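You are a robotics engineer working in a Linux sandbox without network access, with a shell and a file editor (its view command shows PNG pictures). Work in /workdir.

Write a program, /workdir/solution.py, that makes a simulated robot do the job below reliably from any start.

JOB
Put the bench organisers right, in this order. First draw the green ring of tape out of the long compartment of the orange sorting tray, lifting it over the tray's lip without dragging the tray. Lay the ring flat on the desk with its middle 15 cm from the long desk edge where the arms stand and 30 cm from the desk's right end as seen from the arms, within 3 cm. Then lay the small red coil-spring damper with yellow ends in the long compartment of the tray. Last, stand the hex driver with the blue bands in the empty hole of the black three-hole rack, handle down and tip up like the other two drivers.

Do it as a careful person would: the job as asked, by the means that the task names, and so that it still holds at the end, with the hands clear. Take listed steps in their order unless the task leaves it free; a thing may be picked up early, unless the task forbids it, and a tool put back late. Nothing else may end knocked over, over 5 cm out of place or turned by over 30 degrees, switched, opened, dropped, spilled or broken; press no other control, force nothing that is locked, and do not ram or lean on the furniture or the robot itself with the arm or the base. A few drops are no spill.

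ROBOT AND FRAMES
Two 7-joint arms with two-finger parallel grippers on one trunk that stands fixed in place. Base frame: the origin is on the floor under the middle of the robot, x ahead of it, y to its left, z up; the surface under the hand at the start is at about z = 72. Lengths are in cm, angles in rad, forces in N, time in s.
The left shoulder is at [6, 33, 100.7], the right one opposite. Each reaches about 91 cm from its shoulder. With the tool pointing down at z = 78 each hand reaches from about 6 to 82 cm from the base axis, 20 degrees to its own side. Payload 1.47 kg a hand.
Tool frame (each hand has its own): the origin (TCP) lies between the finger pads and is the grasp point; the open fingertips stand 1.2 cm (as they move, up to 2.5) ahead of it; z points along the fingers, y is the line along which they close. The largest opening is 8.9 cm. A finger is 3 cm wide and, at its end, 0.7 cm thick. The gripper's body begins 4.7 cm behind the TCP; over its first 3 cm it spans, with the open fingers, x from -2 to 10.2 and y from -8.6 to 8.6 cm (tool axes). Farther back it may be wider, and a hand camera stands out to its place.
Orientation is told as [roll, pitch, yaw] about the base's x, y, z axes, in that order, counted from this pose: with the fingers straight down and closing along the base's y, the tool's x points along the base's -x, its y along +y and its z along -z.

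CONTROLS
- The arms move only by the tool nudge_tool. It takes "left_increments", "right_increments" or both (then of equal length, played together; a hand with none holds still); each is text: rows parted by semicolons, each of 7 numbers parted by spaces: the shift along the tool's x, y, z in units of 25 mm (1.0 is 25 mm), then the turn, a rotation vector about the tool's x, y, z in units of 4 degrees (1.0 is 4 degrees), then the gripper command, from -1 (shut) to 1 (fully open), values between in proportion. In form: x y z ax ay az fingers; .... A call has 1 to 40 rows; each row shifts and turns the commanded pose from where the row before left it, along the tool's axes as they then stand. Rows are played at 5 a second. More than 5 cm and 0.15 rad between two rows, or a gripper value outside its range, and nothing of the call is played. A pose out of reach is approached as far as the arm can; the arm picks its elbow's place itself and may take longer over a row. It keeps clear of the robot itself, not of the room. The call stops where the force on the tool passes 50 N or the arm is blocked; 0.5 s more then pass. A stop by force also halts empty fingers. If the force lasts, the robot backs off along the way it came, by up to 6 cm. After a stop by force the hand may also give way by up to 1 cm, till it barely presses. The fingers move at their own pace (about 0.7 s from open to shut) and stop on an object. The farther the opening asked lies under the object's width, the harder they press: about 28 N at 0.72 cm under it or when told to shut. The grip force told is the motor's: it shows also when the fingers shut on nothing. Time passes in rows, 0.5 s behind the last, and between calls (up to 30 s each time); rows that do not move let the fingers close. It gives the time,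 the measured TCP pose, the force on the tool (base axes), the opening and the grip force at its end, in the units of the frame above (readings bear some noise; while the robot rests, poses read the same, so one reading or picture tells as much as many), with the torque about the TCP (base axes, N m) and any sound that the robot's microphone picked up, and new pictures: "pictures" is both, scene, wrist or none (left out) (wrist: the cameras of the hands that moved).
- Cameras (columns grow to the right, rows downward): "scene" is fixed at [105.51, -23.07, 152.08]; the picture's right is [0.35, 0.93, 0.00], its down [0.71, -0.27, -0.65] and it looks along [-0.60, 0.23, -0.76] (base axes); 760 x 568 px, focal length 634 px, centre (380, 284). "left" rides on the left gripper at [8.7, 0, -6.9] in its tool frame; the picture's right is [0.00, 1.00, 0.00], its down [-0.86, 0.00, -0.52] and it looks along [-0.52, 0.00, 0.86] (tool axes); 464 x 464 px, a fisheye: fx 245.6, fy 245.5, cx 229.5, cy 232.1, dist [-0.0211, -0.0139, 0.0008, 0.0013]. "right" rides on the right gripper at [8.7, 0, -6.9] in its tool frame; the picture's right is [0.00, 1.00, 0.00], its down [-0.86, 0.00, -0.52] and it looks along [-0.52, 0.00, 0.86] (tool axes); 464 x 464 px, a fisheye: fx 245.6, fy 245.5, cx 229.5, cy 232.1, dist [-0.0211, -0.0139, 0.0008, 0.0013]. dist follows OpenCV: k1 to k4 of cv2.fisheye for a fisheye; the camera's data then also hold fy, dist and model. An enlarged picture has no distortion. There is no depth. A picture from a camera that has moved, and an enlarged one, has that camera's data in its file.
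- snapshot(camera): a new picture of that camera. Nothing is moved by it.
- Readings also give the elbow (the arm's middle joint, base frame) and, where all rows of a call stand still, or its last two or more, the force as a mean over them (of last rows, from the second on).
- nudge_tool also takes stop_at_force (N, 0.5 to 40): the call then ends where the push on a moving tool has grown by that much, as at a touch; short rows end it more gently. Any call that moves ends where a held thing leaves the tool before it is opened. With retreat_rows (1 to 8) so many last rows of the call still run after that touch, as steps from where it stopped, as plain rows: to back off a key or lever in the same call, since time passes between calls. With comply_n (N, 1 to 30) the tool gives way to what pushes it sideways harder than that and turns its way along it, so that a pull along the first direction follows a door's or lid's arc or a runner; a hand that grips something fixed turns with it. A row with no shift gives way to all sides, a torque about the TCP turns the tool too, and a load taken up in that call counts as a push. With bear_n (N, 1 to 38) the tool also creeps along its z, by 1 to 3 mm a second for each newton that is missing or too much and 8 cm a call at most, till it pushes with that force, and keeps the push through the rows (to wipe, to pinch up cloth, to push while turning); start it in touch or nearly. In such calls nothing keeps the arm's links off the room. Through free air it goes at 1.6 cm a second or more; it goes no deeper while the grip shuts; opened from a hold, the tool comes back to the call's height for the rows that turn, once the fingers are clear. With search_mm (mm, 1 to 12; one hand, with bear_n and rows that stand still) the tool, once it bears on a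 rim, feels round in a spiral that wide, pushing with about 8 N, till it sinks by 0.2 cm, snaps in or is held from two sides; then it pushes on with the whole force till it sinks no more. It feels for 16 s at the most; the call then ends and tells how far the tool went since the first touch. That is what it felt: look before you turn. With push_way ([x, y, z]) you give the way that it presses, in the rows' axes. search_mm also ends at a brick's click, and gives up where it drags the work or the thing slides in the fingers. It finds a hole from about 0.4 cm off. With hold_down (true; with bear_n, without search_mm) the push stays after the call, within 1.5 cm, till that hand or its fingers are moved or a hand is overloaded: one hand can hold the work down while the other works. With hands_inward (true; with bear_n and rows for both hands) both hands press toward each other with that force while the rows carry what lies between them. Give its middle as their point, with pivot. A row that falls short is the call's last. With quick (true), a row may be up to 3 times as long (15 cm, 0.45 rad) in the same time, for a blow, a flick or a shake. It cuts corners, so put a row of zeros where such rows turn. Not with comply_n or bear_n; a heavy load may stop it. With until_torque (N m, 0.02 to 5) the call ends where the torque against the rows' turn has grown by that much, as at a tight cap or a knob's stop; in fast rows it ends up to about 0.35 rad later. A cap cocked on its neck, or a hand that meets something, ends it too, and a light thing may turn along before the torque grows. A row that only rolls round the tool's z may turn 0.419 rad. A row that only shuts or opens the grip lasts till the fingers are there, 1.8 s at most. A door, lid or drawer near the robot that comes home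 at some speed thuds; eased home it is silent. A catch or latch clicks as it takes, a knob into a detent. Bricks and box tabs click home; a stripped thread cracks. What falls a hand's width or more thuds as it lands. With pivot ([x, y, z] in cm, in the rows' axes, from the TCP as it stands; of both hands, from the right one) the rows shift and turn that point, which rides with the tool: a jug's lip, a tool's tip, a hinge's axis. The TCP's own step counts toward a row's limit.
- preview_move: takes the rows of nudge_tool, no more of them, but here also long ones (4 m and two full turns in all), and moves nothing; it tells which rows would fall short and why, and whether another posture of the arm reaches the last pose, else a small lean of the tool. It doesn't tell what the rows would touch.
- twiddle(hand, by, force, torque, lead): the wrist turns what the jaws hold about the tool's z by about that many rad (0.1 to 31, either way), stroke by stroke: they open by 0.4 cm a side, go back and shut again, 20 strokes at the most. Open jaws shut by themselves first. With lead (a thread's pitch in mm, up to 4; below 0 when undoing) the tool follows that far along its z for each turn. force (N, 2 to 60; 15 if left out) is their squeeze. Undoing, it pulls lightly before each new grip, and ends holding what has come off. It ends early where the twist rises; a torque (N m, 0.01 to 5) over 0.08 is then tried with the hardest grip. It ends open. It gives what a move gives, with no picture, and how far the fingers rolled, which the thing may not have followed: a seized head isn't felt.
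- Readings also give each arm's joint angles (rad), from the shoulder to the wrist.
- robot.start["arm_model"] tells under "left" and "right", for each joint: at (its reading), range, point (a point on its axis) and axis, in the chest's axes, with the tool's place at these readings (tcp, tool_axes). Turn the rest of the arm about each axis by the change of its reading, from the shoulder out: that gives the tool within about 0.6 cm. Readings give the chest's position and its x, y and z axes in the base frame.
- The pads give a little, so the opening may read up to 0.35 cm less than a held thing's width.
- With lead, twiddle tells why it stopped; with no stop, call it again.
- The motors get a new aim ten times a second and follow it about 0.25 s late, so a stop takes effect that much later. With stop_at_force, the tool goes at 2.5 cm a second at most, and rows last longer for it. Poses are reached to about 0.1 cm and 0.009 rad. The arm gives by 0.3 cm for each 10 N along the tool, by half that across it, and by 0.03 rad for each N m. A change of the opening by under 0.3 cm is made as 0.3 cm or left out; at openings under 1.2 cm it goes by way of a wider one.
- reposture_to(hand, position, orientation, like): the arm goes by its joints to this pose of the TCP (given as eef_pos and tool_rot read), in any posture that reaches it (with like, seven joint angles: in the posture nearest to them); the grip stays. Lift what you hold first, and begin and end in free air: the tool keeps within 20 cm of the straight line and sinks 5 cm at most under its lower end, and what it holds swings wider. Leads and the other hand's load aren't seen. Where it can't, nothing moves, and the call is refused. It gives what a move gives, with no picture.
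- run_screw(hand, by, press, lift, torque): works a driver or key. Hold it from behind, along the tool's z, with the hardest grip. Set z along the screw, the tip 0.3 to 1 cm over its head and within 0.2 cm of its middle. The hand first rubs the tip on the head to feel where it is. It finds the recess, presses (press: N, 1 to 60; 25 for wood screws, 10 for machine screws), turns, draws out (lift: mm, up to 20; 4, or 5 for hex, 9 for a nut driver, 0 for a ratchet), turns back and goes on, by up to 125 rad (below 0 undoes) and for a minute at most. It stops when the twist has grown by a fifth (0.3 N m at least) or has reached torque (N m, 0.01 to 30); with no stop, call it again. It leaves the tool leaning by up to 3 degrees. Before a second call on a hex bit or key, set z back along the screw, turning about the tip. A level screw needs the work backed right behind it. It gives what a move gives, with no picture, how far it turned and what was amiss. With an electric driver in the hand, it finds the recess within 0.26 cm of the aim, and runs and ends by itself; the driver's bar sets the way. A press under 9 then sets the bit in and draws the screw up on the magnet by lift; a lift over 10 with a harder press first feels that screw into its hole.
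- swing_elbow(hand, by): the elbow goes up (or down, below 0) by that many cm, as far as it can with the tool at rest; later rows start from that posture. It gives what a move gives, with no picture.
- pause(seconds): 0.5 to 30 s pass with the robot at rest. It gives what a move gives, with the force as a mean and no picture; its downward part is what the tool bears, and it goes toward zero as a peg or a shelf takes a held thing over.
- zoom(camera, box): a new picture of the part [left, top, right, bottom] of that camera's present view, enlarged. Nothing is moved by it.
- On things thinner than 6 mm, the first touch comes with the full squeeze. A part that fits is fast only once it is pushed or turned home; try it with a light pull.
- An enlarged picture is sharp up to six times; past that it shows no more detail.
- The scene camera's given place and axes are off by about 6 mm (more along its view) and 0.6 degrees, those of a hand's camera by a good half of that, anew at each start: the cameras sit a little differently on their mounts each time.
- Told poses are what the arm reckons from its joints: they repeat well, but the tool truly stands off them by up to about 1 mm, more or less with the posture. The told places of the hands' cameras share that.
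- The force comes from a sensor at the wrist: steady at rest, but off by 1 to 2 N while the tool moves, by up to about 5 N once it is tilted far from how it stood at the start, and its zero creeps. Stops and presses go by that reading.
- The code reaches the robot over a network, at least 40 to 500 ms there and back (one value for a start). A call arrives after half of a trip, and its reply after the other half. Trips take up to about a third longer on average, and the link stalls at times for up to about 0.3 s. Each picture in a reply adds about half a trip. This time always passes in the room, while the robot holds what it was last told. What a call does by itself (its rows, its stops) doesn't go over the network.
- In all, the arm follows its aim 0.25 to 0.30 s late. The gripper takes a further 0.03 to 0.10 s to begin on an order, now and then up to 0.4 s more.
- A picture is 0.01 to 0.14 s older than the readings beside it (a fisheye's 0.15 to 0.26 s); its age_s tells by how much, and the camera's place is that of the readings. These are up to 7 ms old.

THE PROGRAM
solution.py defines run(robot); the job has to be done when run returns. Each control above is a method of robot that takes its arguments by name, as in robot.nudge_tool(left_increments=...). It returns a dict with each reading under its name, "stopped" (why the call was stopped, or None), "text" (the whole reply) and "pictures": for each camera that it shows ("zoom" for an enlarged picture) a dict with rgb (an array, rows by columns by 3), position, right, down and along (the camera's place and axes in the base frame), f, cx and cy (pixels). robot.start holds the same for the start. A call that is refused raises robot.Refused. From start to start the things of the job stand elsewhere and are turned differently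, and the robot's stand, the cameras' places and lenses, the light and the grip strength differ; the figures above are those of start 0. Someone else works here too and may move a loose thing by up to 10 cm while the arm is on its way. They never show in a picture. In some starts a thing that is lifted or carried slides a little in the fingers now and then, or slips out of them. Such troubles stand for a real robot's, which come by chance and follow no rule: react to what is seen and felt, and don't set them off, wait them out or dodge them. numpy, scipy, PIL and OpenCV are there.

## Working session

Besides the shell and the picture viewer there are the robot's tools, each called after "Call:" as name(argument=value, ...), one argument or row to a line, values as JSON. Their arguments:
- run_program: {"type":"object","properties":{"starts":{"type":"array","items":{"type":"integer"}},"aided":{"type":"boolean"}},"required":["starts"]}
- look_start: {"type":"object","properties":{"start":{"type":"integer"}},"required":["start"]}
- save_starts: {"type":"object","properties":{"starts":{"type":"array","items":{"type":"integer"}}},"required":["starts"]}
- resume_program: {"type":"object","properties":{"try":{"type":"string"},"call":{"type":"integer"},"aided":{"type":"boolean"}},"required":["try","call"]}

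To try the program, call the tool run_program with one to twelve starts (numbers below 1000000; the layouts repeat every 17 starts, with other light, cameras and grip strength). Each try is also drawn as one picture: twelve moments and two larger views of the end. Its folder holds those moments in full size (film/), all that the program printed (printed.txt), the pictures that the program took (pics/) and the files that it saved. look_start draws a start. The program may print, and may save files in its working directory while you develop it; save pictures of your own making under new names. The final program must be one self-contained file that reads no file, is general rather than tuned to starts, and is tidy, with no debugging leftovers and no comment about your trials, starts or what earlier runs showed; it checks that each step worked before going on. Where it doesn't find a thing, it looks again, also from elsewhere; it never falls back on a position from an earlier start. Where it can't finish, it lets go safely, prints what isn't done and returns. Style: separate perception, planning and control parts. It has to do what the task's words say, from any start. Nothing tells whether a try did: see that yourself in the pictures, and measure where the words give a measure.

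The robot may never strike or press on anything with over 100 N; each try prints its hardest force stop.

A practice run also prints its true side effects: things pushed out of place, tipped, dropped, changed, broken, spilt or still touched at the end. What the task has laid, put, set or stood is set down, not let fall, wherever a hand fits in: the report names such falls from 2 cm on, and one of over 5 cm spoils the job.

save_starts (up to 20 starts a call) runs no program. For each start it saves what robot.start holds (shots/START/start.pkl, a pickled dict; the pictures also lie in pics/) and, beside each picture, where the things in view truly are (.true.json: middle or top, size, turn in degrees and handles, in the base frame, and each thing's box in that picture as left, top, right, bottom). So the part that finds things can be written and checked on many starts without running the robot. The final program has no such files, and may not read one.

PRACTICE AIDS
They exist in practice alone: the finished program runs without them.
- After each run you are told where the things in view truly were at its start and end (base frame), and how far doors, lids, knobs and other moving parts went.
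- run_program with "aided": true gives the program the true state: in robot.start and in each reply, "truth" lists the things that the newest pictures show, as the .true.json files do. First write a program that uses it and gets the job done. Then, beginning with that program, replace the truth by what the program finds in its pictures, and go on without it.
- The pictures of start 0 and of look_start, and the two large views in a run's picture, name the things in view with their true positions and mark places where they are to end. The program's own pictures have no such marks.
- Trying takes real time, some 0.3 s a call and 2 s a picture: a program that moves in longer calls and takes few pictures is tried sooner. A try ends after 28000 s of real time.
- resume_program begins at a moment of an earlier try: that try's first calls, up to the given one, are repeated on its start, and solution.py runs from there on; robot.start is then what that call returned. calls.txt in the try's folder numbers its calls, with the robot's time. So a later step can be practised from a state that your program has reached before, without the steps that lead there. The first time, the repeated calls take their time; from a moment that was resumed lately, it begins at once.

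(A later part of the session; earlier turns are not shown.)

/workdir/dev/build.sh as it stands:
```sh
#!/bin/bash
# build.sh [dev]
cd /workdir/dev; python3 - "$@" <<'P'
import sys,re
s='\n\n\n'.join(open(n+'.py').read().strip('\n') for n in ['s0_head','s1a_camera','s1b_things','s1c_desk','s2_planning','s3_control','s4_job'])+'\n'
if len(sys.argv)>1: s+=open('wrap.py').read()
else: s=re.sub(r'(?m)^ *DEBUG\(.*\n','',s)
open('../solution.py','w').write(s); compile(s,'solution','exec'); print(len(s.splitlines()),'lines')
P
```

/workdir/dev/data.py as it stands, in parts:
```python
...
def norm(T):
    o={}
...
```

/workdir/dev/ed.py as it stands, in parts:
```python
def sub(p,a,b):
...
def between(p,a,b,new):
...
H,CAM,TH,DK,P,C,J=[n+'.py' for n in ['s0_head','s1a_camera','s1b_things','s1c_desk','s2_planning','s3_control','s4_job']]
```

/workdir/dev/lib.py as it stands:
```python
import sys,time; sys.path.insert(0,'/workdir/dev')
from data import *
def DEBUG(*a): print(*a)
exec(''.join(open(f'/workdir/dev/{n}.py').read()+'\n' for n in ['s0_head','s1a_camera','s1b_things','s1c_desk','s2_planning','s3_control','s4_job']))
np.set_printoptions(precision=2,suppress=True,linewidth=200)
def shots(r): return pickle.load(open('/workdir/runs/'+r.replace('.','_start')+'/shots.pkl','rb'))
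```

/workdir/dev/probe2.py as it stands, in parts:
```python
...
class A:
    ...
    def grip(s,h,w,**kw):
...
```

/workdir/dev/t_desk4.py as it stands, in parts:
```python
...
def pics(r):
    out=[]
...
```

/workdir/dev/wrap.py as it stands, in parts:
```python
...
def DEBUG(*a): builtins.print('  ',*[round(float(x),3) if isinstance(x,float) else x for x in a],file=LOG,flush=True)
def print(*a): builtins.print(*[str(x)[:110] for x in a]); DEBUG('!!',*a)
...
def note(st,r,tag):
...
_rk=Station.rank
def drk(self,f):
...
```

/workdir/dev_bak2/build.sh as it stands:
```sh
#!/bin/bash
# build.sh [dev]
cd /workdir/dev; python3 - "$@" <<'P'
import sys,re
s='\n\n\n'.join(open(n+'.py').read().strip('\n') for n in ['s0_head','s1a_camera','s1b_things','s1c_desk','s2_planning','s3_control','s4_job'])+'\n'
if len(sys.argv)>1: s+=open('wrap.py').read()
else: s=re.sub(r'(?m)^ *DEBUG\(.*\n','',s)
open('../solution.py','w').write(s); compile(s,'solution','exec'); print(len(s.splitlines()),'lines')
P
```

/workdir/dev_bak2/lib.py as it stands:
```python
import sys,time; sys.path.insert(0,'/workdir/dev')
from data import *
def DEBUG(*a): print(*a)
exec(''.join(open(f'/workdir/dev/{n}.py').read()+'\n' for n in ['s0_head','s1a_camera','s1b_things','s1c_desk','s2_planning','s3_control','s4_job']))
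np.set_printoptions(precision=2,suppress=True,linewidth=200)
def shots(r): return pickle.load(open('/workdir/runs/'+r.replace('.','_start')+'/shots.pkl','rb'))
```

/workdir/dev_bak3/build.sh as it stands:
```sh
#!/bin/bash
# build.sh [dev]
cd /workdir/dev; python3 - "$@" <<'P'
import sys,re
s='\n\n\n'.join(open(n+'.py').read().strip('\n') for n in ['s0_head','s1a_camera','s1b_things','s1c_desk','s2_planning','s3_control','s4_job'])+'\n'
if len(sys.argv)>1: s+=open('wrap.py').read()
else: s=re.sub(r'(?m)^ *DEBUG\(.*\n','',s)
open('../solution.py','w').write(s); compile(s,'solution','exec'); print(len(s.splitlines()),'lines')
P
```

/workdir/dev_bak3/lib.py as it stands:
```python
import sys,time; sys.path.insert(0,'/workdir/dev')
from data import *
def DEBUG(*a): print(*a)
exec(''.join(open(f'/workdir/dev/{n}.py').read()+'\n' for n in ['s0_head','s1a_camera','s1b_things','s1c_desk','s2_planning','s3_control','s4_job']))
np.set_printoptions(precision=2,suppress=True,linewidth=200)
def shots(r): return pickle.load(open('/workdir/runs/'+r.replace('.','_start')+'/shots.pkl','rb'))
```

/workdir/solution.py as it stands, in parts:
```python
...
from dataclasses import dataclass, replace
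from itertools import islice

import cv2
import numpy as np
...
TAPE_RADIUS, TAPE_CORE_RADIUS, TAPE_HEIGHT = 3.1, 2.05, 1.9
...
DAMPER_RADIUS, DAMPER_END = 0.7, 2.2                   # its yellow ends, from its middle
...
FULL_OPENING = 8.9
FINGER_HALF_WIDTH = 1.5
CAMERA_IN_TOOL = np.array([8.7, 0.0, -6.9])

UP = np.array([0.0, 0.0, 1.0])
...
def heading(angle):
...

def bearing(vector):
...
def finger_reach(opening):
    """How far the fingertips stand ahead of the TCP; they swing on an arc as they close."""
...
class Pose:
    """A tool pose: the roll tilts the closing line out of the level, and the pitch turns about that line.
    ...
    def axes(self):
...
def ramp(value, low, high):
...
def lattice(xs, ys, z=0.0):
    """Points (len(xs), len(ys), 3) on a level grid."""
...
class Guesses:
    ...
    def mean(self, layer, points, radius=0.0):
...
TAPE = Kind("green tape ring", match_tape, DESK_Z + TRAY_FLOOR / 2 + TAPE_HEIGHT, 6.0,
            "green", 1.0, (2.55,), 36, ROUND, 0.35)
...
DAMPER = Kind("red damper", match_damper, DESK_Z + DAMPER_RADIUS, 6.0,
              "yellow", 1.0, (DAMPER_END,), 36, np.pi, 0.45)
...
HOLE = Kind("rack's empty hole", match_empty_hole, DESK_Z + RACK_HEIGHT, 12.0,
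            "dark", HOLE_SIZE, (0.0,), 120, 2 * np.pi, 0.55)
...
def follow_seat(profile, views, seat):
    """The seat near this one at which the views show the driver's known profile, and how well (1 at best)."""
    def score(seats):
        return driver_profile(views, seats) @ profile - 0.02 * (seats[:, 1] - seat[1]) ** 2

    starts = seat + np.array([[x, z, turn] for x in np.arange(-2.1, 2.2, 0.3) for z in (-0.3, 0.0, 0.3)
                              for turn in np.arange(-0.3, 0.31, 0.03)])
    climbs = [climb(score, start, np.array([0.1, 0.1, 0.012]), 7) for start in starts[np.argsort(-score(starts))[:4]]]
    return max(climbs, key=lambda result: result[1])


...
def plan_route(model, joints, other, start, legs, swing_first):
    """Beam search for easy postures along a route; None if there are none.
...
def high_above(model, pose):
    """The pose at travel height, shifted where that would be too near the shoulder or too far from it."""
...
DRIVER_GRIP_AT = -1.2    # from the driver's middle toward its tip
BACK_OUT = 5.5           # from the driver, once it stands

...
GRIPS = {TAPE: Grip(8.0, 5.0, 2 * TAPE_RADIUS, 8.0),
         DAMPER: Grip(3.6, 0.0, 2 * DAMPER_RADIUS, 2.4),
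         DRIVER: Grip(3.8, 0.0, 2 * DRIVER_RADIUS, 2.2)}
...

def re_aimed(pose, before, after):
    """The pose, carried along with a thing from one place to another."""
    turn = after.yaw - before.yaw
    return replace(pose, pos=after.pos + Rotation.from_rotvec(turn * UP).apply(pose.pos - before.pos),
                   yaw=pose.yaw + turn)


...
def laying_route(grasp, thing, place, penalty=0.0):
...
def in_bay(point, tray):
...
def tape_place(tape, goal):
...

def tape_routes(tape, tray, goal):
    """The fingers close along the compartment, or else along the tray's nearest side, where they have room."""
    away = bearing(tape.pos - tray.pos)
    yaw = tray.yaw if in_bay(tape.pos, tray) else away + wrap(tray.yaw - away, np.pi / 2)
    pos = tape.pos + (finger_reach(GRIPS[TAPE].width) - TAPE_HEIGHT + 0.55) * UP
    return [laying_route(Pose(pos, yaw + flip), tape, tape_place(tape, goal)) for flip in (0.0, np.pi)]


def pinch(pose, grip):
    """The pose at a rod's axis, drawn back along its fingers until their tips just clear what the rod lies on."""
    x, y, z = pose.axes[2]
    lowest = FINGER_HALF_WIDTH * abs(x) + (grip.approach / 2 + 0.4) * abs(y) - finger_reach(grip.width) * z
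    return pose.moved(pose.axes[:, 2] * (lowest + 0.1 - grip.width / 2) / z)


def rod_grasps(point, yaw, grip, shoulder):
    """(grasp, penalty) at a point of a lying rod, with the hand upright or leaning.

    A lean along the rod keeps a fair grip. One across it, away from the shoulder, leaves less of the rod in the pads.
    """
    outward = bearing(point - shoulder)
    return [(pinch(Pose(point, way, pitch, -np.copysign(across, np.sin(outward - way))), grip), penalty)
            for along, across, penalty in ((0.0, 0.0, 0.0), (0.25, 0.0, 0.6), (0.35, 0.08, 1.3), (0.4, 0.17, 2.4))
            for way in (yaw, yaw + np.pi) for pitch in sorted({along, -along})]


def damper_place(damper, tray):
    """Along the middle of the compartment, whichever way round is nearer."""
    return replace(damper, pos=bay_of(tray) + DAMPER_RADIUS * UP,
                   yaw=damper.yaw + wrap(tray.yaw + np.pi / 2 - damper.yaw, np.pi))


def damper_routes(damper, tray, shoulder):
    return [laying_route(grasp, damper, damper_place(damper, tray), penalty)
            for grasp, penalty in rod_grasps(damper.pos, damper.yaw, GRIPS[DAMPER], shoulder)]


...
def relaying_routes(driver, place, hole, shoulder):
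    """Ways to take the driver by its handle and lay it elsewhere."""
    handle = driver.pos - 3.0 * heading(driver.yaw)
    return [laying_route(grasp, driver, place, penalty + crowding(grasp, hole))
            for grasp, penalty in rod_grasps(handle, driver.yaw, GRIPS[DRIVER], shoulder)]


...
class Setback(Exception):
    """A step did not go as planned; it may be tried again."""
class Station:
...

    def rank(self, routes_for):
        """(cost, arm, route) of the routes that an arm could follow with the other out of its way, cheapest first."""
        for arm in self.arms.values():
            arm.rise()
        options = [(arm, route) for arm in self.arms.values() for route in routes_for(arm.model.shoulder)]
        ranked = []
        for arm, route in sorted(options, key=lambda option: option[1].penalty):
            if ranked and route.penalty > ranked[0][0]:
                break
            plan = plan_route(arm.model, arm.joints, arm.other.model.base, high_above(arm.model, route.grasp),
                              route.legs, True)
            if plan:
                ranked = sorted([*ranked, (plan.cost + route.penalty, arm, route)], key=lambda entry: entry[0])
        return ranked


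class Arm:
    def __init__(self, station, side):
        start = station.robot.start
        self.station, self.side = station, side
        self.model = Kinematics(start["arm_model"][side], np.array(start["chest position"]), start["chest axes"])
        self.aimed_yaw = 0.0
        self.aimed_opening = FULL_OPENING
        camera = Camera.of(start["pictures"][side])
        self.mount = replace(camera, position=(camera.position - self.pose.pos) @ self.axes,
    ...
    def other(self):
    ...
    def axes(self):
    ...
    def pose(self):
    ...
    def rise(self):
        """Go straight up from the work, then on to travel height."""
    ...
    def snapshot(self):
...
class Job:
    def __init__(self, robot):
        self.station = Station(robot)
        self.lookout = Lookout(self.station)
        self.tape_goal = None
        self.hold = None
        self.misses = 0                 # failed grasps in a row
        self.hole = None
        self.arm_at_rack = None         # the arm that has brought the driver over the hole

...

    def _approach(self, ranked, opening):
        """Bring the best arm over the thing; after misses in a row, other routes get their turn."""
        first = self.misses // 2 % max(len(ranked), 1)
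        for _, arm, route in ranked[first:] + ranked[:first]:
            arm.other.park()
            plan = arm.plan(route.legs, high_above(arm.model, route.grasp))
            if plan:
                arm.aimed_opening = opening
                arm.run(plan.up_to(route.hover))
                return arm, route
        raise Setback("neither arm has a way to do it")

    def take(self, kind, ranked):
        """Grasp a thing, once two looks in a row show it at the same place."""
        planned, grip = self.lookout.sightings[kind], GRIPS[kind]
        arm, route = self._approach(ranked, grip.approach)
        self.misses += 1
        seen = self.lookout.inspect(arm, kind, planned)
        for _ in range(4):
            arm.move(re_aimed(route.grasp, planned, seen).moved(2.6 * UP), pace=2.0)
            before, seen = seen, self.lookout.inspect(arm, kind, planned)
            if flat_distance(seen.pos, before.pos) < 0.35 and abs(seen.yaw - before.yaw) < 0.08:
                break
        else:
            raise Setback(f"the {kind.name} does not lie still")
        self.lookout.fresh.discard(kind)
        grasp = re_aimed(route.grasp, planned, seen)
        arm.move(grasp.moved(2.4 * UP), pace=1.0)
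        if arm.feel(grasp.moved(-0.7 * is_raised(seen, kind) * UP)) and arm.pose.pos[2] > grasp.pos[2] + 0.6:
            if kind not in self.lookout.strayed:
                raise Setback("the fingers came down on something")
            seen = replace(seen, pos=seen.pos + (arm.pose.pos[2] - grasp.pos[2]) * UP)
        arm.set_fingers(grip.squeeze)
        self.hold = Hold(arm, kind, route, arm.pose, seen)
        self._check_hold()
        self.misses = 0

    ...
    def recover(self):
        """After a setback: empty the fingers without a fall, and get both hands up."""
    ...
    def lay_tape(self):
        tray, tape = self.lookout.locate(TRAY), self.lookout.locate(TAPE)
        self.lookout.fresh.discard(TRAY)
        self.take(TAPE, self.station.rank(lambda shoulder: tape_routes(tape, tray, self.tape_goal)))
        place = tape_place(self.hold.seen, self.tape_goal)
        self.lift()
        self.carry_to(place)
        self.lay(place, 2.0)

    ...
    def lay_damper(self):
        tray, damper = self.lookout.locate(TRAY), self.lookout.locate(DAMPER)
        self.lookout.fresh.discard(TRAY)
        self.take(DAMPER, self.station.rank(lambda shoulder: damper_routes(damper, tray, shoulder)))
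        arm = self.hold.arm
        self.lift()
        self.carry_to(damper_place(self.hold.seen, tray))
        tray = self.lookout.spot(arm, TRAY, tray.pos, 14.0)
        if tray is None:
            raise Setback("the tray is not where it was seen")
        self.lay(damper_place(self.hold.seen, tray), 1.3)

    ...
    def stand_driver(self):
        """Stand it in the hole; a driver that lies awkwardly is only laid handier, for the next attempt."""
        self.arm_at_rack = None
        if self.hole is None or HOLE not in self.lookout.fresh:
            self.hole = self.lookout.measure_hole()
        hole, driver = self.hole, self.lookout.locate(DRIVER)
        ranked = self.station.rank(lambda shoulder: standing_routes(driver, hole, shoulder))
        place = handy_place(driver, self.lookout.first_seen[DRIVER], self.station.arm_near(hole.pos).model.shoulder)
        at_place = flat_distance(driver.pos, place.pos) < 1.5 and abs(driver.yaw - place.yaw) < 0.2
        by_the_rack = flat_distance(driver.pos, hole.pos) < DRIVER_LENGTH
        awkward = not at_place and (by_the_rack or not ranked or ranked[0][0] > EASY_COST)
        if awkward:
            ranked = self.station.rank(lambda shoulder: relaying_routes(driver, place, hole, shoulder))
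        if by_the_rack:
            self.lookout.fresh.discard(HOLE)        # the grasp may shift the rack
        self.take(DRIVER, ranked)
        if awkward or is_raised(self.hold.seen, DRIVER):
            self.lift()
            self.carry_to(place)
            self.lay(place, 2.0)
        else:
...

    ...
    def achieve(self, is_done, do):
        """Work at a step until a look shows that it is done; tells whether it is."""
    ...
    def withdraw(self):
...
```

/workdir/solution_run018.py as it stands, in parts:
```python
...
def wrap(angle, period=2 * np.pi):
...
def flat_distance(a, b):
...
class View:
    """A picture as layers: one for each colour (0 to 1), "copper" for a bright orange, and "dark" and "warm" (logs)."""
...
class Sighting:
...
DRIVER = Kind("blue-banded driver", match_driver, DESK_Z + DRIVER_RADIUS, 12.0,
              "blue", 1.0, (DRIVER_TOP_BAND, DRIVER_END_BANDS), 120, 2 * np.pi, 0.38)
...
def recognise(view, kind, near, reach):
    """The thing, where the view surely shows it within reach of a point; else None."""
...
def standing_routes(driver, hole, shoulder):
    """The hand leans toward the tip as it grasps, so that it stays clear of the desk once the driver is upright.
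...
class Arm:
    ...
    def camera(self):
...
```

View /workdir/dev/tile_500123.png

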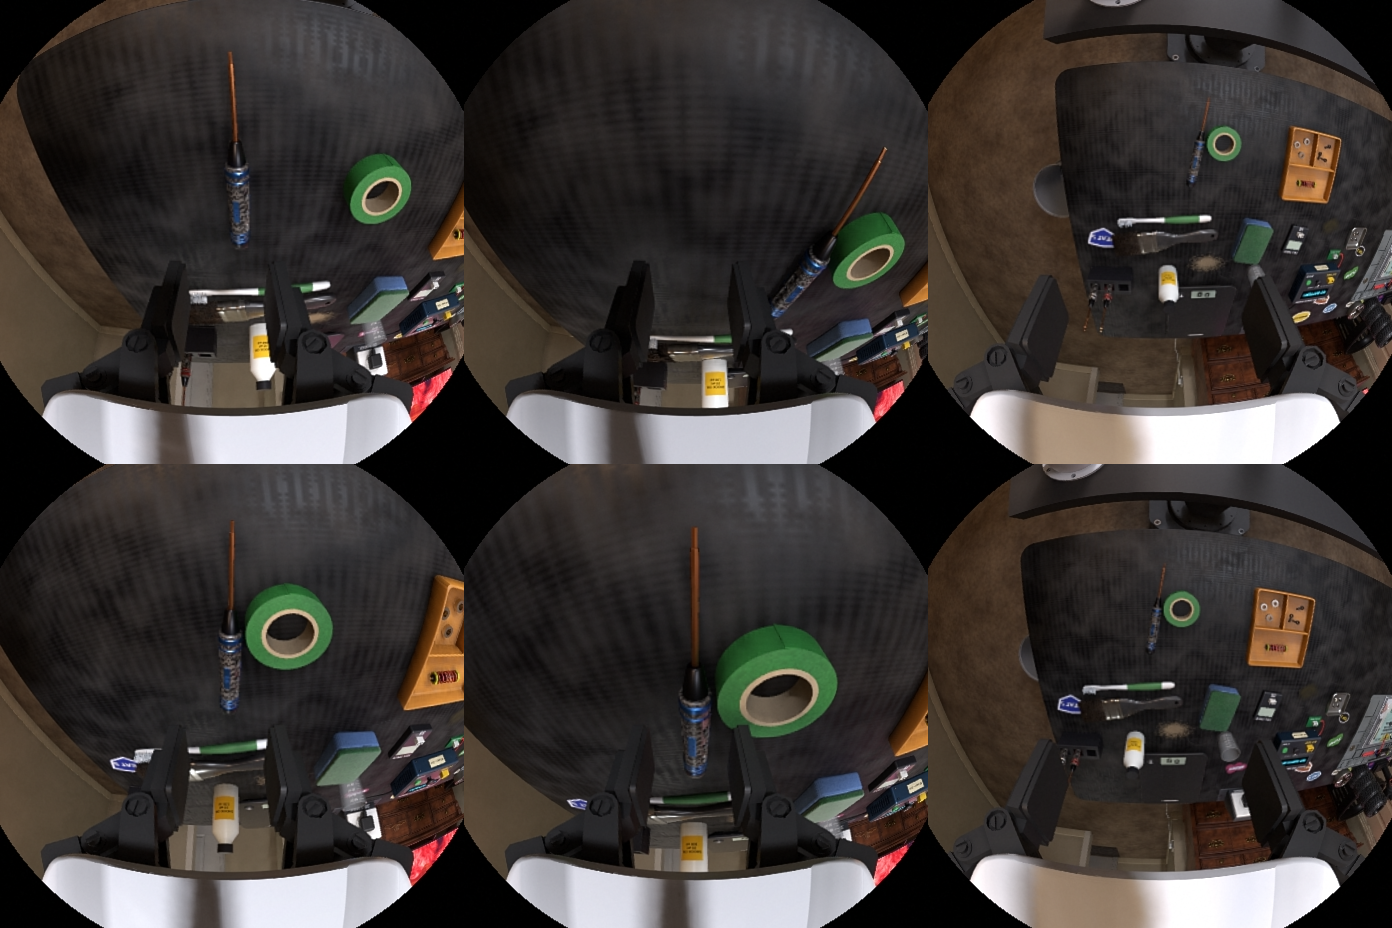

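```bash
cd /workdir/dev; cat t_desk4.py | head -30; cat ed.py; cat wrap.py; cat brief.sh
```

```text
from lib import *
import glob,json
from PIL import Image
def pics(r):
    out=[]
    for f in sorted(glob.glob('/workdir/runs/'+r.replace('.','_start')+'/pics/*.png')):
        d=json.load(open(f[:-4]+'.json')); d['rgb']=np.array(Image.open(f).convert('RGB')); out.append((f.split('/')[-1],d))
    return out
if __name__=='__main__':
    P=pics(sys.argv[1]); print([n for n,_ in P][:14]); print({k:v for k,v in P[3][1].items() if k!='rgb'})
def sub(p,a,b):
    p='/workdir/dev/'+p; s=open(p).read(); assert a in s,(p,a); open(p,'w').write(s.replace(a,b))
def between(p,a,b,new):
    p='/workdir/dev/'+p; s=open(p).read(); i=s.index(a); j=s.index(b,i) if b else len(s); open(p,'w').write(s[:i]+new+s[j:])
H,CAM,TH,DK,P,C,J=[n+'.py' for n in ['s0_head','s1a_camera','s1b_things','s1c_desk','s2_planning','s3_control','s4_job']]


# ---------------- development logging ----------------
import pickle,builtins,sys,time
LOG=open('log.txt','w'); np.set_printoptions(precision=2,suppress=True,linewidth=200)
def DEBUG(*a): builtins.print('  ',*[round(float(x),3) if isinstance(x,float) else x for x in a],file=LOG,flush=True)
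def print(*a): builtins.print(*[str(x)[:110] for x in a]); DEBUG('!!',*a)
T={}; SH=[]; REL={}; ST=[]
def tc(n): t=T[n]; return np.array(t.get('centre',t.get('top')),float)
TN={TAPE:'insulating tape',DAMPER:'spare damper',DRIVER:'blue banded hex driver',HOLE:'left rack hole',TRAY:'comp'}
def stack():
    f=sys._getframe(2); o=[]
    while f and f.f_code.co_name!='work':
        if f.f_code.co_name[0] not in '_<' and f.f_code.co_name not in('achieve','call','dspot','run','drk','dmh','dsv','dinspect'): o.append(f.f_code.co_name)
        f=f.f_back
    return '/'.join(o[::-1][:5])
_call=Station.call
def call(st,control,**a):
    r=_call(st,control,**a); tag=stack()
    h=a.get('hand') or ('left' if 'left_increments' in a else 'right' if 'right_increments' in a else None)
    if h: builtins.print(control[:3],h[0],np.round(r[h+'_eef_pos'],1),np.round(r[h+'_joint angles'],1),r[h+'_width'],r['t'],tag,(r['stopped'] or '')[:150],file=LOG,flush=True)
    note(st,r,tag)
    return r
Station.call=call
def note(st,r,tag):
    for t in r.get('truth',[]):
        n=t['name']
        if n=='sorting tray' and 'top' in t: n='comp'
        o=T.get(n); T[n]=t
        c=lambda t:np.array(t.get('centre',t.get('top')))
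        if not o or 'moves' in t or n in ('wheel nut','ball bearing','rod end'): continue
        held=[a for a in st.arms.values() if np.linalg.norm(a.pose.pos-c(t))<5 and a.aimed_opening<a.opening-0.5]
        if held and any(k in n for k in ['tape','damper','blue']):
            a=held[0]; rel=a.axes.T@(c(t)-a.pose.pos)
            if n not in REL or np.abs(REL[n]-rel).max()>0.2: DEBUG('*held',n,rel,t.get('yaw'),t.get('tilt'),a.opening,r.get('t')); REL[n]=rel
        elif np.abs(c(o)-c(t)).max()>0.25: DEBUG('*moved',n,c(o),o.get('yaw'),'->',c(t),t.get('yaw'),t.get('tilt'),tag,r.get('t'))
    for c,p in r.get('pictures',{}).items():
        SH.append(dict(cam=c,pic=p,truth=dict(T),tag=tag,tools={h:(a.pose.pos,a.axes,a.opening) for h,a in st.arms.items()}))
_spot=Lookout.spot
def dspot(self,arm,kind,near,reach,view=None):
    s=_spot(self,arm,kind,near,reach,view)
    e=s and TN[kind] in T and ((bay_of(s) if kind is TRAY else s.pos)-tc(TN[kind]))[:2]
    DEBUG('spot',len(SH)-1,kind.name,*((s.score,s.pos[:2],round(np.degrees(s.yaw),1),'err',e) if s else ('NONE',))); return s
Lookout.spot=dspot
_in=Lookout.inspect
def dinspect(self,arm,kind,e):
    s=_in(self,arm,kind,e); DEBUG('insp',len(SH)-1,kind.name,s.score,s.pos,round(np.degrees(s.yaw),1),'err',TN[kind] in T and (s.pos-tc(TN[kind]))[:2]); return s
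Lookout.inspect=dinspect
_mh=Lookout.measure_hole
def dmh(self):
    h=_mh(self); DEBUG('hole',h.pos,np.degrees(h.yaw),'err',TN[HOLE] in T and (h.pos-tc(TN[HOLE]))[:2]); return h
Lookout.measure_hole=dmh
_sv=Lookout.survey
def dsv(self):
    d=_sv(self); g=d.point(15,30)
    if 'desk front' in T:
        y=np.radians(T['desk front']['yaw'])+np.pi/2; DEBUG('goal',g,'err',g-(tc('desk front')+heading(y)-48*heading(y+np.pi/2)))
    else: DEBUG('goal',g)
    return d
Lookout.survey=dsv
_rk=Station.rank
def drk(self,f):
    t=time.process_time(); r=_rk(self,f); DEBUG('rank',[(round(c,2),a.side[0],q.penalty) for c,a,q in r],time.process_time()-t); return r
Station.rank=drk
_run=run
def run(robot):
    try:
        note(Station(robot),robot.start,'start'); _run(robot)
    finally: pickle.dump(SH,open('shots.pkl','wb'))
#!/bin/bash
# brief.sh run-glob [pattern]
cd /workdir/runs; for d in $1; do echo "== $d"; grep -v "^nud\|^rep" $d/log.txt | grep -E "${2:-!!|\*moved|rank|seat|poke|stood|rack check|goal|hole \[}" | cut -c1-150; done
```

```bash
cd /workdir/dev; cat > t_moved.py <<'E'
from t_desk4 import *
for r in sys.argv[1:]:
    out=[]
    last=None
    for n,p in pics(r):
        if 'zoom' in n or 'scene' in n: continue
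        v=View(p); s=recognise(v,DRIVER,np.array([40,-20,72.]),35)
        if s and (last is None or flat_distance(s.pos,last.pos)>1.2):
            out.append(f"{n[:5]}:cam{np.round(v.camera.position).astype(int).tolist()} {np.round(s.pos[:2],1).tolist()} {np.degrees(wrap(s.yaw-np.pi)):.0f}"); last=s
    print(r,' | '.join(out))
E
python3 t_moved.py 018.42 019.62 019.65 019.66 019.1200 019.777777 018.38 018.41 018.52 019.63 019.61 019.64; grep -h "\*moved" ../runs/0*/log.txt | grep -E "tape|damper" | grep -v -E "lay_tape/(lay|lift|carry)|lay_damper/(lay|lift|carry)" | cut -c1-170 | head -20
```

```text
018.42 000_r:cam[33, -20, 111] [30.3, -22.1] 0 | 089_r:cam[21, -22, 82] [35.8, -24.7] 1 | 113_l:cam[25, -25, 79] [34.6, -24.8] -0
019.62 000_r:cam[36, -12, 107] [35.4, -17.3] 0 | 098_r:cam[27, -17, 116] [41.5, -11.8] 2
019.65 000_l:cam[32, 21, 111] [41.6, -1.9] -45 | 084_r:cam[34, 5, 82] [36.1, -2.9] -46 | 091_r:cam[32, -2, 116] [32.8, -3.6] -45
019.66 011_r:cam[26, -20, 116] [30.2, -17.4] 0 | 092_r:cam[21, -18, 82] [27.1, -23.2] -0 | 125_l:cam[44, -17, 91] [32.1, -16.7] -1
019.1200 010_r:cam[26, -20, 116] [30.3, -32.2] 2 | 126_r:cam[46, -33, 91] [34.7, -32.3] -3 | 137_r:cam[25, -32, 82] [36.5, -27.3] 2 | 144_r:cam[30, -32, 116] [36.9, -25.8] 1
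019.777777 000_r:cam[32, -29, 111] [30.9, -32.2] 1 | 077_r:cam[42, -32, 84] [30.6, -34.5] -1 | 094_r:cam[22, -41, 89] [31.6, -40.8] -4
018.38 000_r:cam[39, -22, 105] [30.1, -21.5] -0 | 101_r:cam[27, -19, 116] [29.8, -19.7] -7
018.41 008_r:cam[26, -20, 116] [29.7, -17.1] 1 | 110_r:cam[25, -15, 116] [32.8, -18.6] -19
018.52 000_r:cam[33, -29, 110] [35.0, -22.2] 1 | 112_r:cam[28, -22, 116] [47.3, -19.9] -92
019.63 000_r:cam[36, -11, 109] [30.0, -17.3] 1 | 093_r:cam[21, -17, 79] [31.6, -17.2] 0 | 120_l:cam[46, -5, 89] [44.1, -14.8] -101
019.61 000_r:cam[35, -35, 109] [31.4, -32.5] 0 | 033_l:cam[25, -19, 91] [30.1, -32.1] -1 | 122_r:cam[48, -33, 91] [36.0, -32.8] -0 | 130_r:cam[27, -33, 88] [37.3, -33.4] -1
019.64 000_r:cam[34, -33, 108] [30.2, -26.8] 0 | 125_r:cam[47, -27, 91] [35.4, -26.7] -0
  *moved truck wheel [86.7 66.6 90.4] 21.0 -> [86.6 66.8 85.1] -16.0 0 insulating tape done 42.7
```

```bash
cd /workdir/runs; grep -H "left the tool" 0*/log.txt | grep -v '!!' | sed -E 's/\[[^]]*\] \[[^]]*\]//' | cut -c1-150 | head -30; echo; for d in 0*/log.txt; do n=$(grep -c "\*held spare damper" $d); m=$(grep -c "\*held insulating" $d); k=$(grep -c "\*held blue" $d); echo -n "${d%%/*}:$m,$n,$k "; done
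```

```text
009_start25/log.txt:nud r  0.0 106.9 stopped in row 6 (right hand): the held thing left the tool; the commanded pose is now the measured one
009_start25/log.txt:  SETBACK the right arm was stopped: stopped in row 6 (right hand): the held thing left the tool; the commanded pose is now the me
009_start26/log.txt:nud r  0.0 121.4 stopped in row 6 (right hand): the held thing left the tool; the commanded pose is now the measured one
009_start26/log.txt:  SETBACK the right arm was stopped: stopped in row 6 (right hand): the held thing left the tool; the commanded pose is now the me
011_start27/log.txt:nud l  0.0 57.5 lay_damper/lift/move stopped in row 3 (left hand): the held thing left the tool; the commanded pose is now the mea
011_start27/log.txt:nud l  0.0 94.2 lay_damper/lift/move stopped in row 3 (left hand): the held thing left the tool; the commanded pose is now the mea
011_start27/log.txt:nud l  0.0 129.8 lay_damper/lift/move stopped in row 3 (left hand): the held thing left the tool; the commanded pose is now the me
011_start27/log.txt:nud l  0.0 166.0 lay_damper/lift/move stopped in row 3 (left hand): the held thing left the tool; the commanded pose is now the me
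011_start28/log.txt:nud r  0.0 117.4 stand_driver/insert_driver/carry/move stopped in row 6 (right hand): the held thing left the tool; the commanded 
012_start21/log.txt:nud r  5.0 33.4 lay_tape/lay/move stopped in row 1 (right hand): the held thing left the tool; the commanded pose is now the measu
012_start21/log.txt:nud r  0.0 126.0 stand_driver/make_handier/lift/move stopped in row 4 (right hand): the held thing left the tool; the commanded po
012_start21/log.txt:nud r  0.0 198.2 stand_driver/insert_driver/carry/move stopped in row 1 (right hand): the held thing left the tool; the commanded 
012_start21/log.txt:nud r  0.0 268.8 stand_driver/insert_driver/carry/move stopped in row 10 (right hand): the held thing left the tool; the commanded
012_start21/log.txt:nud r  0.0 342.9 stand_driver/insert_driver/carry/move stopped in row 21 (right hand): the held thing left the tool; the commanded
012_start27/log.txt:nud r  0.0 118.2 stand_driver/make_handier/lift/move stopped in row 4 (right hand): the held thing left the tool; the commanded po
013_start21/log.txt:nud r  0.0 137.3 stand_driver/insert_driver/carry/move stopped in row 15 (right hand): the held thing left the tool; the commanded
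013_start32/log.txt:nud r  0.0 140.4 stand_driver/relay_driver/lift/move stopped in row 4 (right hand): the held thing left the tool; the commanded po
013_start32/log.txt:nud l  0.0 207.6 stand_driver/insert_driver/carry/move stopped in row 8 (left hand): the held thing left the tool; the commanded p

009_start18:0,0,0 009_start19:1,1,0 009_start21:1,1,0 009_start22:1,1,1 009_start23:1,1,0 009_start24:1,1,0 009_start25:1,2,1 009_start26:1,1,1 011_start27:2,1,0 011_start28:1,2,2 012_start21:2,2,7 012_start23:1,1,2 012_start27:1,1,3 012_start29:1,2,2 012_start30:1,1,2 012_start31:0,0,0 013_start21:1,2,1 013_start31:1,1,1 013_start32:1,1,3 013_start33:1,1,1 014_start1:2,1,1 014_start2:1,1,3 014_start4:1,1,1 014_start5:1,1,1 014_start6:1,2,2 014_start7:1,2,1 014_start8:1,1,1 014_start9:1,1,1 015_start21:0,0,5 016_start9:0,0,0 
```

```bash
cd /workdir/dev; python3 - <<'E'
from ed import *
sub(P,'''def re_aimed(pose, before, after):''','''def fingertips(pose, opening):
    """Points (5, 2, 3) along the ends of the two fingers."""
    side = (opening + FINGER_THICKNESS) / 2
    ends = lattice(np.linspace(-FINGER_HALF_WIDTH, FINGER_HALF_WIDTH, 5), [-side, side], finger_reach(opening))
    return pose.pos + ends @ pose.axes.T


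def snagging(grasp, grip, obstacles):
    """A penalty for fingers that would come down on obstacles, each given as (middle, radius)."""
    tips = fingertips(grasp, grip.approach)[..., :2]
    gaps = np.array([np.linalg.norm(tips - middle[:2], axis=-1).min() - radius for middle, radius in obstacles])
    return 4.0 * ramp(gaps, 0.9, 0.4).sum()


def re_aimed(pose, before, after):''')
sub(H,"FINGER_HALF_WIDTH = 1.5\n","FINGER_HALF_WIDTH, FINGER_THICKNESS = 1.5, 0.7\n")
between(P,'def tape_routes(','def pinch(','''def tape_routes(tape, tray, goal):
    """The fingers close along the compartment; outside it, by choice, along the tray's nearest side."""
    if in_bay(tape.pos, tray):
        ways = [(tray.yaw, 0.0)]
    else:
        away = bearing(tape.pos - tray.pos)
        ways = [(away + wrap(tray.yaw - away, np.pi / 2) + turn, turn) for turn in np.arange(4) * np.pi / 4]
    pos = tape.pos + (finger_reach(GRIPS[TAPE].width) - TAPE_HEIGHT + 0.55) * UP
    return [laying_route(Pose(pos, yaw + flip), tape, tape_place(tape, goal), penalty)
            for yaw, penalty in ways for flip in (0.0, np.pi)]


''')
between(P,'def rod_grasps(','def damper_place(','''def rod_grasps(rod, stations, grip, shoulder):
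    """(grasp, penalty) at stations along a lying rod, the first preferred, with the hand upright or leaning.

    A lean along the rod keeps a fair grip. One across it, away from the shoulder, leaves less of the rod in the pads.
    """
    outward = bearing(rod.pos - shoulder)
    leans = [(way, pitch, -np.copysign(across, np.sin(outward - way)), penalty)
             for along, across, penalty in ((0.0, 0.0, 0.0), (0.25, 0.0, 0.6), (0.35, 0.08, 1.3), (0.4, 0.17, 2.4))
             for way in (rod.yaw, rod.yaw + np.pi) for pitch in sorted({along, -along})]
    return [(pinch(Pose(rod.pos + station * heading(rod.yaw), *angles), grip),
             penalty + 1.2 * np.sqrt(abs(station - stations[0]))) for station in stations for *angles, penalty in leans]


''')
sub(P,"rod_grasps(damper.pos, damper.yaw, GRIPS[DAMPER], shoulder)","rod_grasps(damper, (0.0, DAMPER_END, -DAMPER_END), GRIPS[DAMPER], shoulder)")
sub(P,'''    handle = driver.pos - 3.0 * heading(driver.yaw)
''','')
sub(P,"rod_grasps(handle, driver.yaw, GRIPS[DRIVER], shoulder)","rod_grasps(driver, DRIVER_HANDLE, GRIPS[DRIVER], shoulder)")
sub(P,"BACK_OUT = 5.5 ","DRIVER_HANDLE = (-3.0, -5.2, -0.8, -7.2, 0.4)       # places to take it by for laying it elsewhere\nBACK_OUT = 5.5 ")
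between(C,'    def rank(','class Arm:','''    def rank(self, routes_for, grip, obstacles):
        """(cost, arm, route) of the routes that an arm could follow with the other out of its way, cheapest first."""
        for arm in self.arms.values():
            arm.rise()
        options = [(route.penalty + snagging(route.grasp, grip, obstacles), arm, route)
                   for arm in self.arms.values() for route in routes_for(arm.model.shoulder)]
        ranked = []
        for penalty, arm, route in sorted(options, key=itemgetter(0)):
            if ranked and penalty > ranked[0][0]:
                break
            plan = plan_route(arm.model, arm.joints, arm.other.model.base, high_above(arm.model, route.grasp),
                              route.legs, True)
            if plan:
                ranked = sorted([*ranked, (plan.cost + penalty, arm, route)], key=itemgetter(0))
        return ranked


''')
sub(H,"from itertools import islice\n","from itertools import islice\nfrom operator import itemgetter\n")
sub(DK,"key=lambda result: result[1])","key=itemgetter(1))")
sub(J,'''        self.hole = None
        self.arm_at_rack''','''        self.snags = []                 # where the fingertips were when those grasps met something
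        self.hole = None
        self.arm_at_rack''')
sub(J,'''    def _approach(self''','''    def rank(self, kind, routes_for):
        """The ways to take a thing, cheapest first, minding the laid tape and whatever the fingers have met."""
        obstacles = [(tip, 0.0) for tip in self.snags]
        if kind is not TAPE:
            obstacles.append((self.lookout.sightings[TAPE].pos, TAPE_RADIUS))
        return self.station.rank(routes_for, GRIPS[kind], obstacles)

    def _approach(self''')
sub(J,'''            if kind not in self.lookout.strayed:
                raise Setback("the fingers came''','''            self.snags += list(fingertips(grasp, grip.approach).mean(axis=0))
            if kind not in self.lookout.strayed:
                raise Setback("the fingers came''')
sub(J,"        self.misses = 0\n\n    def _check_hold","        self.misses, self.snags = 0, []\n\n    def _check_hold")
sub(J,"self.station.rank(lambda shoulder: tape_routes","self.rank(TAPE, lambda shoulder: tape_routes")
sub(J,"self.station.rank(lambda shoulder: damper_routes","self.rank(DAMPER, lambda shoulder: damper_routes")
sub(J,"self.station.rank(lambda shoulder: standing_routes","self.rank(DRIVER, lambda shoulder: standing_routes")
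sub(J,"self.station.rank(lambda shoulder: relaying_routes","self.rank(DRIVER, lambda shoulder: relaying_routes")
sub('wrap.py',"def drk(self,f):\n    t=time.process_time(); r=_rk(self,f); DEBUG('rank',[(round(c,2),a.side[0],q.penalty) for c,a,q in r]","def drk(self,*f):\n    t=time.process_time(); r=_rk(self,*f); DEBUG('rank',len(r),[(round(float(c),2),a.side[0],round(float(q.penalty),2)) for c,a,q in r[:4]]")
E
./build.sh dev; awk 'length>120 && FNR<1490{print FILENAME": "FNR": "length}' ../solution.py; cat lib.py | head -20; cat t_plan9.py
```

```text
1568 lines
import sys,time; sys.path.insert(0,'/workdir/dev')
from data import *
def DEBUG(*a): print(*a)
exec(''.join(open(f'/workdir/dev/{n}.py').read()+'\n' for n in ['s0_head','s1a_camera','s1b_things','s1c_desk','s2_planning','s3_control','s4_job']))
np.set_printoptions(precision=2,suppress=True,linewidth=200)
def shots(r): return pickle.load(open('/workdir/runs/'+r.replace('.','_start')+'/shots.pkl','rb'))
from t_plan7 import *
def routes(driver,hole,shoulder,skew):
    grasp = pinch(Pose(driver.pos + DRIVER_GRIP_AT * heading(driver.yaw), driver.yaw + np.pi, -0.26), GRIPS[DRIVER])
    facing = bearing(shoulder - hole.pos); facing += wrap(hole.yaw + np.pi / 2 - facing, np.pi)
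    turn = wrap(facing + skew - grasp.yaw)
    return [Route(grasp, standing_legs(driver_end(driver_seat(grasp, driver), hole, yaw))) for yaw in (grasp.yaw + turn, grasp.yaw + turn - np.copysign(2 * np.pi, turn))]
SK=(-.28,-.05)
print(SK)
for x,y,dx in [(x,y,0) for x,y in CASES]+[(30.4,-22,4),(30.4,-27,5),(30.4,-32,5)]:
    d,h=case(x,y); d=replace(d,pos=d.pos+[dx,0,0]); out=[]
    for a in M:
        out.append(a[0])
        for sk in SK:
            c=[p.cost for p in (plan(a,r) for r in routes(d,h,M[a].shoulder,sk)) if p]
            out.append('%4.1f'%min(c) if c else '  - ')
    print(x,y,*out,flush=True)
```

```bash
cd /workdir/dev; cat > t_snag.py <<'E'
from lib import *
d=Sighting(np.array([37.,-19,72.8]),np.pi,1); sh=np.array([6,-33,100.7]); g=GRIPS[DRIVER]
hole=Sighting(np.array([68,-33.8,77.]),np.pi/2,1)
for lat in (4.0,4.3,5,5.6,6.2):
    o=[]
    for al in np.arange(-10,7,1.):
        ring=[(d.pos+al*heading(d.yaw)+[0,lat,0],TAPE_RADIUS)]
        st=snagging(standing_routes(d,hole,sh)[0].grasp,g,ring)
        c=[(p+snagging(q,g,ring),snagging(q,g,ring),(q.pos-d.pos)@heading(d.yaw)) for q,p in rod_grasps(d,DRIVER_HANDLE,g,sh)]
        b=min(c); o.append(f"{al:.0f}:{'S' if st<0.7 else ''}{b[2]:.0f}/{b[1]:.1f}")
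    print(lat,*o)
E
python3 t_snag.py
```

```text
4.0 -10:S-3/0.0 -9:S-3/0.0 -8:S-4/0.0 -7:S-1/0.0 -6:-1/0.0 -5:0/0.0 -4:-3/4.0 -3:-3/4.0 -2:-7/0.0 -1:-7/0.0 0:-5/0.0 1:-5/0.0 2:-2/0.0 3:-3/0.0 4:S-3/0.0 5:S-3/0.0 6:S-3/0.0
4.3 -10:S-3/0.0 -9:S-3/0.0 -8:S-3/0.0 -7:S-1/0.0 -6:-1/0.0 -5:0/0.0 -4:-3/4.0 -3:-3/4.0 -2:-7/0.0 -1:-7/0.0 0:-5/0.0 1:-5/0.0 2:-3/0.0 3:-3/0.0 4:S-3/0.0 5:S-3/0.0 6:S-3/0.0
5 -10:S-3/0.0 -9:S-3/0.0 -8:S-3/0.0 -7:S-1/0.0 -6:S-1/0.0 -5:0/0.0 -4:0/0.0 -3:-7/0.5 -2:-7/0.0 -1:-7/0.0 0:-5/0.0 1:-5/0.0 2:-3/0.0 3:S-3/0.0 4:S-3/0.0 5:S-3/0.0 6:S-3/0.0
5.6 -10:S-3/0.0 -9:S-3/0.0 -8:S-3/0.0 -7:S-3/0.0 -6:S-1/0.0 -5:S-1/0.0 -4:0/0.0 -3:-7/0.0 -2:-7/0.0 -1:-5/0.0 0:-5/0.0 1:-3/0.0 2:-3/0.0 3:S-3/0.0 4:S-3/0.0 5:S-3/0.0 6:S-3/0.0
6.2 -10:S-3/0.0 -9:S-3/0.0 -8:S-3/0.0 -7:S-3/0.0 -6:S-3/0.0 -5:S-3/0.1 -4:S-3/0.3 -3:S-3/0.4 -2:S-3/0.3 -1:S-3/0.1 0:S-3/0.0 1:S-3/0.0 2:S-3/0.0 3:S-3/0.0 4:S-3/0.0 5:S-3/0.0 6:S-3/0.0
```

Call:
run_program(
  starts=[500123],
)

```text
start 500123: the program ran to its end; ended at 155 s after 102 calls; force stops 0; side effects: none; picture: runs/020_start500123/film.png
truly, at the start (base frame, cm): insulating tape middle [43.7, 5.0, 73.3], turned -90.0 degrees; desk front top [37.0, 33.0, 72.0], turned -90.0 degrees; spare damper middle [49.5, 36.5, 72.7], turned -115.0 degrees; sorting tray top [43.7, 5.0, 72.4], turned -90.0 degrees; blue banded hex driver middle [35.4, -27.0, 72.8], turned -90.0 degrees; left rack hole top [68.0, -33.8, 72.4], turned -90.0 degrees; rod end middle [38.1, 8.5, 72.6], turned -100.0 degrees; sorting tray middle [40.0, 5.0, 73.1], turned -90.0 degrees; rod end middle [37.5, 7.1, 72.6], turned -15.0 degrees; rod end middle [35.2, 9.0, 72.6], turned -70.0 degrees; ball bearing middle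 [38.0, 2.2, 72.6], turned -90.0 degrees; ball bearing middle [35.0, 3.0, 72.6], turned -90.0 degrees; ball bearing middle [36.0, 0.7, 72.6], turned -90.0 degrees; cell checker middle [58.0, 6.0, 73.2], turned -98.0 degrees; bottle cap middle [67.5, -24.0, 82.7], turned -90.0 degrees; cleaning toothbrush middle [53.5, -25.0, 72.8], turned -87.0 degrees
truly, at the end (base frame, cm): insulating tape middle [37.1, -14.8, 72.9], turned -90.0 degrees; desk front top [37.0, 33.0, 72.0], turned -90.0 degrees; spare damper middle [43.8, 4.7, 73.1], turned -91.0 degrees; sorting tray top [43.7, 5.0, 72.4], turned -90.0 degrees; blue banded hex driver middle [68.1, -34.1, 80.8], turned 86.0 degrees; left rack hole top [68.0, -33.9, 72.4], turned -90.0 degrees; large sealing ring middle [58.6, 61.3, 72.9], turned -90.0 degrees; motor mount middle [60.0, 68.1, 73.2], turned -110.0 degrees; socket spanner middle [62.1, 64.7, 73.2], turned -125.0 degrees
truly, parts that move: charger mode dial turns from -35 (shut) to 35 (open) degrees: 35 at the start, 35 to 35 on the way, 35 at the end; kitchen scale tare button slides from 0 (shut) to 2 (open) mm: -0 at the start, -0 to -0 on the way, -0 at the end; charger start button slides from 0 (shut) to 2 (open) mm: -0 at the start, -0 to -0 on the way, -0 at the end
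All three steps are done.
```

```bash
cd /workdir/runs; tail -32 015_start21/solution.py | cut -c1-220; head -5 015_start21/calls.txt; head -8 015_start21/log.txt | cut -c1-200
```

```text
    if 'desk front' in T:
        y=np.radians(T['desk front']['yaw'])+np.pi/2; DEBUG('goal',g,'err',g-(tc('desk front')+heading(y)-48*heading(y+np.pi/2)))
    else: DEBUG('goal',g)
    return d
Lookout.survey=dsv
_rk=Station.rank
def drk(self,f):
    t=time.process_time(); r=_rk(self,f); DEBUG('rank',[(round(c,2),a.side[0],q.penalty) for c,a,q in r],time.process_time()-t); return r
Station.rank=drk
_run=run
def run(robot):
    try:
        note(Station(robot),robot.start,'start'); _run(robot)
    finally: pickle.dump(SH,open('shots.pkl','wb'))


def run(robot):
    try:
        if 'arm_model' not in robot.start or 'left' not in robot.start.get('pictures',{}):
            s0=pickle.load(open('/workdir/shots/4/start.pkl','rb'))
            builtins.print(list(robot.start))
        st=dict(robot.start); st.setdefault('pictures',{})
        for h in ('left','right'): st['pictures'][h]=robot.snapshot(camera=h)['pictures'][h]
        robot.start.update(st)
        job=Job(robot); note(job.station,robot.start,'start')
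        job.lookout.strayed.add(DRIVER)
        job.lookout.first_seen[DRIVER]=Sighting(np.array([30.4,-22,72.8]),np.pi,1)
        job.lookout.sightings[DRIVER]=Sighting(np.array([44.4,-21,72.8]),np.pi/2,1)
        job.lookout.sightings[HOLE]=Sighting(np.array([63,-28.8,77.]),-np.pi/2,1)
        job.recover()
        print(job.achieve(job.driver_is_stood,job.stand_driver)); job.withdraw()
    finally: pickle.dump(SH,open('shots.pkl','wb'))
1 1.5 s reposture_to
2 1.7 s snapshot
3 3.1 s zoom
4 4.5 s zoom
5 5.0 s zoom
nud l [ 32.   55.  103.7] [ 0.5 -0.9 -0.9  2.2 -0.6  1.6 -2.4] 8.87 349.2 recover/set_fingers 
nud r [ 50.1 -27.4  97. ] [-2.3  0.5  2.1  2.8 -0.9 -0.2  0.2] 8.87 350.5 recover/set_fingers 
rep r [ 60.  -26.3 109.6] [-1.8  0.7  2.   2.2 -1.   0.5 -0.7] 8.87 352.8 stand_driver/measure_hole/locate/views/travel 
rep r [ 64.6 -28.5 115.5] [-1.3  0.8  1.9  1.7 -1.   1.2 -1.6] 8.87 354.8 stand_driver/measure_hole/locate/views/travel 
rep r [ 63.  -28.9 109. ] [-0.7  1.   1.7  1.1 -1.1  1.9 -2.6] 8.87 356.8 stand_driver/measure_hole/locate/views/travel 
   spot 2 rack's empty hole 0.596 [ 62.92 -29.39] -92.3 err [-0.08 -0.59]
rep r [ 63.7 -33.2 103.6] [-0.9  1.   1.6  1.3 -1.   1.7 -1.8] 8.87 360.3 stand_driver/measure_hole/travel/swing 
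rep r [ 62.5 -38.1  97. ] [-1.1  0.9  1.5  1.5 -0.9  1.5 -1.1] 8.87 362.1 stand_driver/measure_hole/travel/swing 
```

```bash
cd /workdir/dev; python3 - <<'E'
from ed import *
sub(P,"    return 4.0 * ramp(gaps, 0.9, 0.4).sum()","    return 7.0 * np.clip(0.9 - gaps, 0.0, None).sum()")
sub(P,"(-3.0, -5.2, -0.8, -7.2, 0.4)","(-3.0, -5.2, -0.8, -7.7, 0.8)")
E
python3 t_snag.py | head -3; ./build.sh dev; cat > resume_ring.py <<'E'


def run(robot):
    try:
        st=dict(robot.start); st.setdefault('pictures',{})
        for h in ('left','right'): st['pictures'][h]=robot.snapshot(camera=h)['pictures'][h]
        robot.start.update(st)
        job=Job(robot); note(job.station,robot.start,'start')
        job.lookout.first_seen[DRIVER]=Sighting(np.array([35.4,-27,72.8]),np.pi,1)
        job.lookout.sightings[DRIVER]=job.lookout.first_seen[DRIVER]
        job.lookout.sightings[TAPE]=Sighting(np.array([37.7,-14.9,74.1]),np.pi,1)
        job.lookout.sightings[HOLE]=Sighting(np.array([68,-33.8,77.]),-np.pi/2,1)
        job.recover()
        print(job.achieve(job.driver_is_stood,job.stand_driver)); job.withdraw()
    finally: pickle.dump(SH,open('shots.pkl','wb'))
E
cat resume_ring.py >> ../solution.py
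```

```text
4.0 -10:S-3/0.0 -9:S-3/0.0 -8:S-4/0.0 -7:S-1/0.0 -6:-1/0.0 -5:1/0.0 -4:0/1.2 -3:-7/1.8 -2:-8/0.0 -1:-8/0.0 0:-5/0.0 1:-5/0.0 2:-2/0.0 3:-3/0.0 4:S-3/0.0 5:S-3/0.0 6:S-3/0.0
4.3 -10:S-3/0.0 -9:S-3/0.0 -8:S-3/0.0 -7:S-1/0.0 -6:-1/0.0 -5:1/0.0 -4:0/0.1 -3:-7/0.7 -2:-8/0.0 -1:-8/0.0 0:-5/0.0 1:-5/0.0 2:-3/0.0 3:-3/0.0 4:S-3/0.0 5:S-3/0.0 6:S-3/0.0
5 -10:S-3/0.0 -9:S-3/0.0 -8:S-3/0.0 -7:S-1/0.0 -6:S-1/0.0 -5:1/0.0 -4:1/0.0 -3:-8/0.0 -2:-8/0.0 -1:-8/0.0 0:-5/0.0 1:-5/0.0 2:-3/0.0 3:S-3/0.0 4:S-3/0.0 5:S-3/0.0 6:S-3/0.0
1568 lines
```

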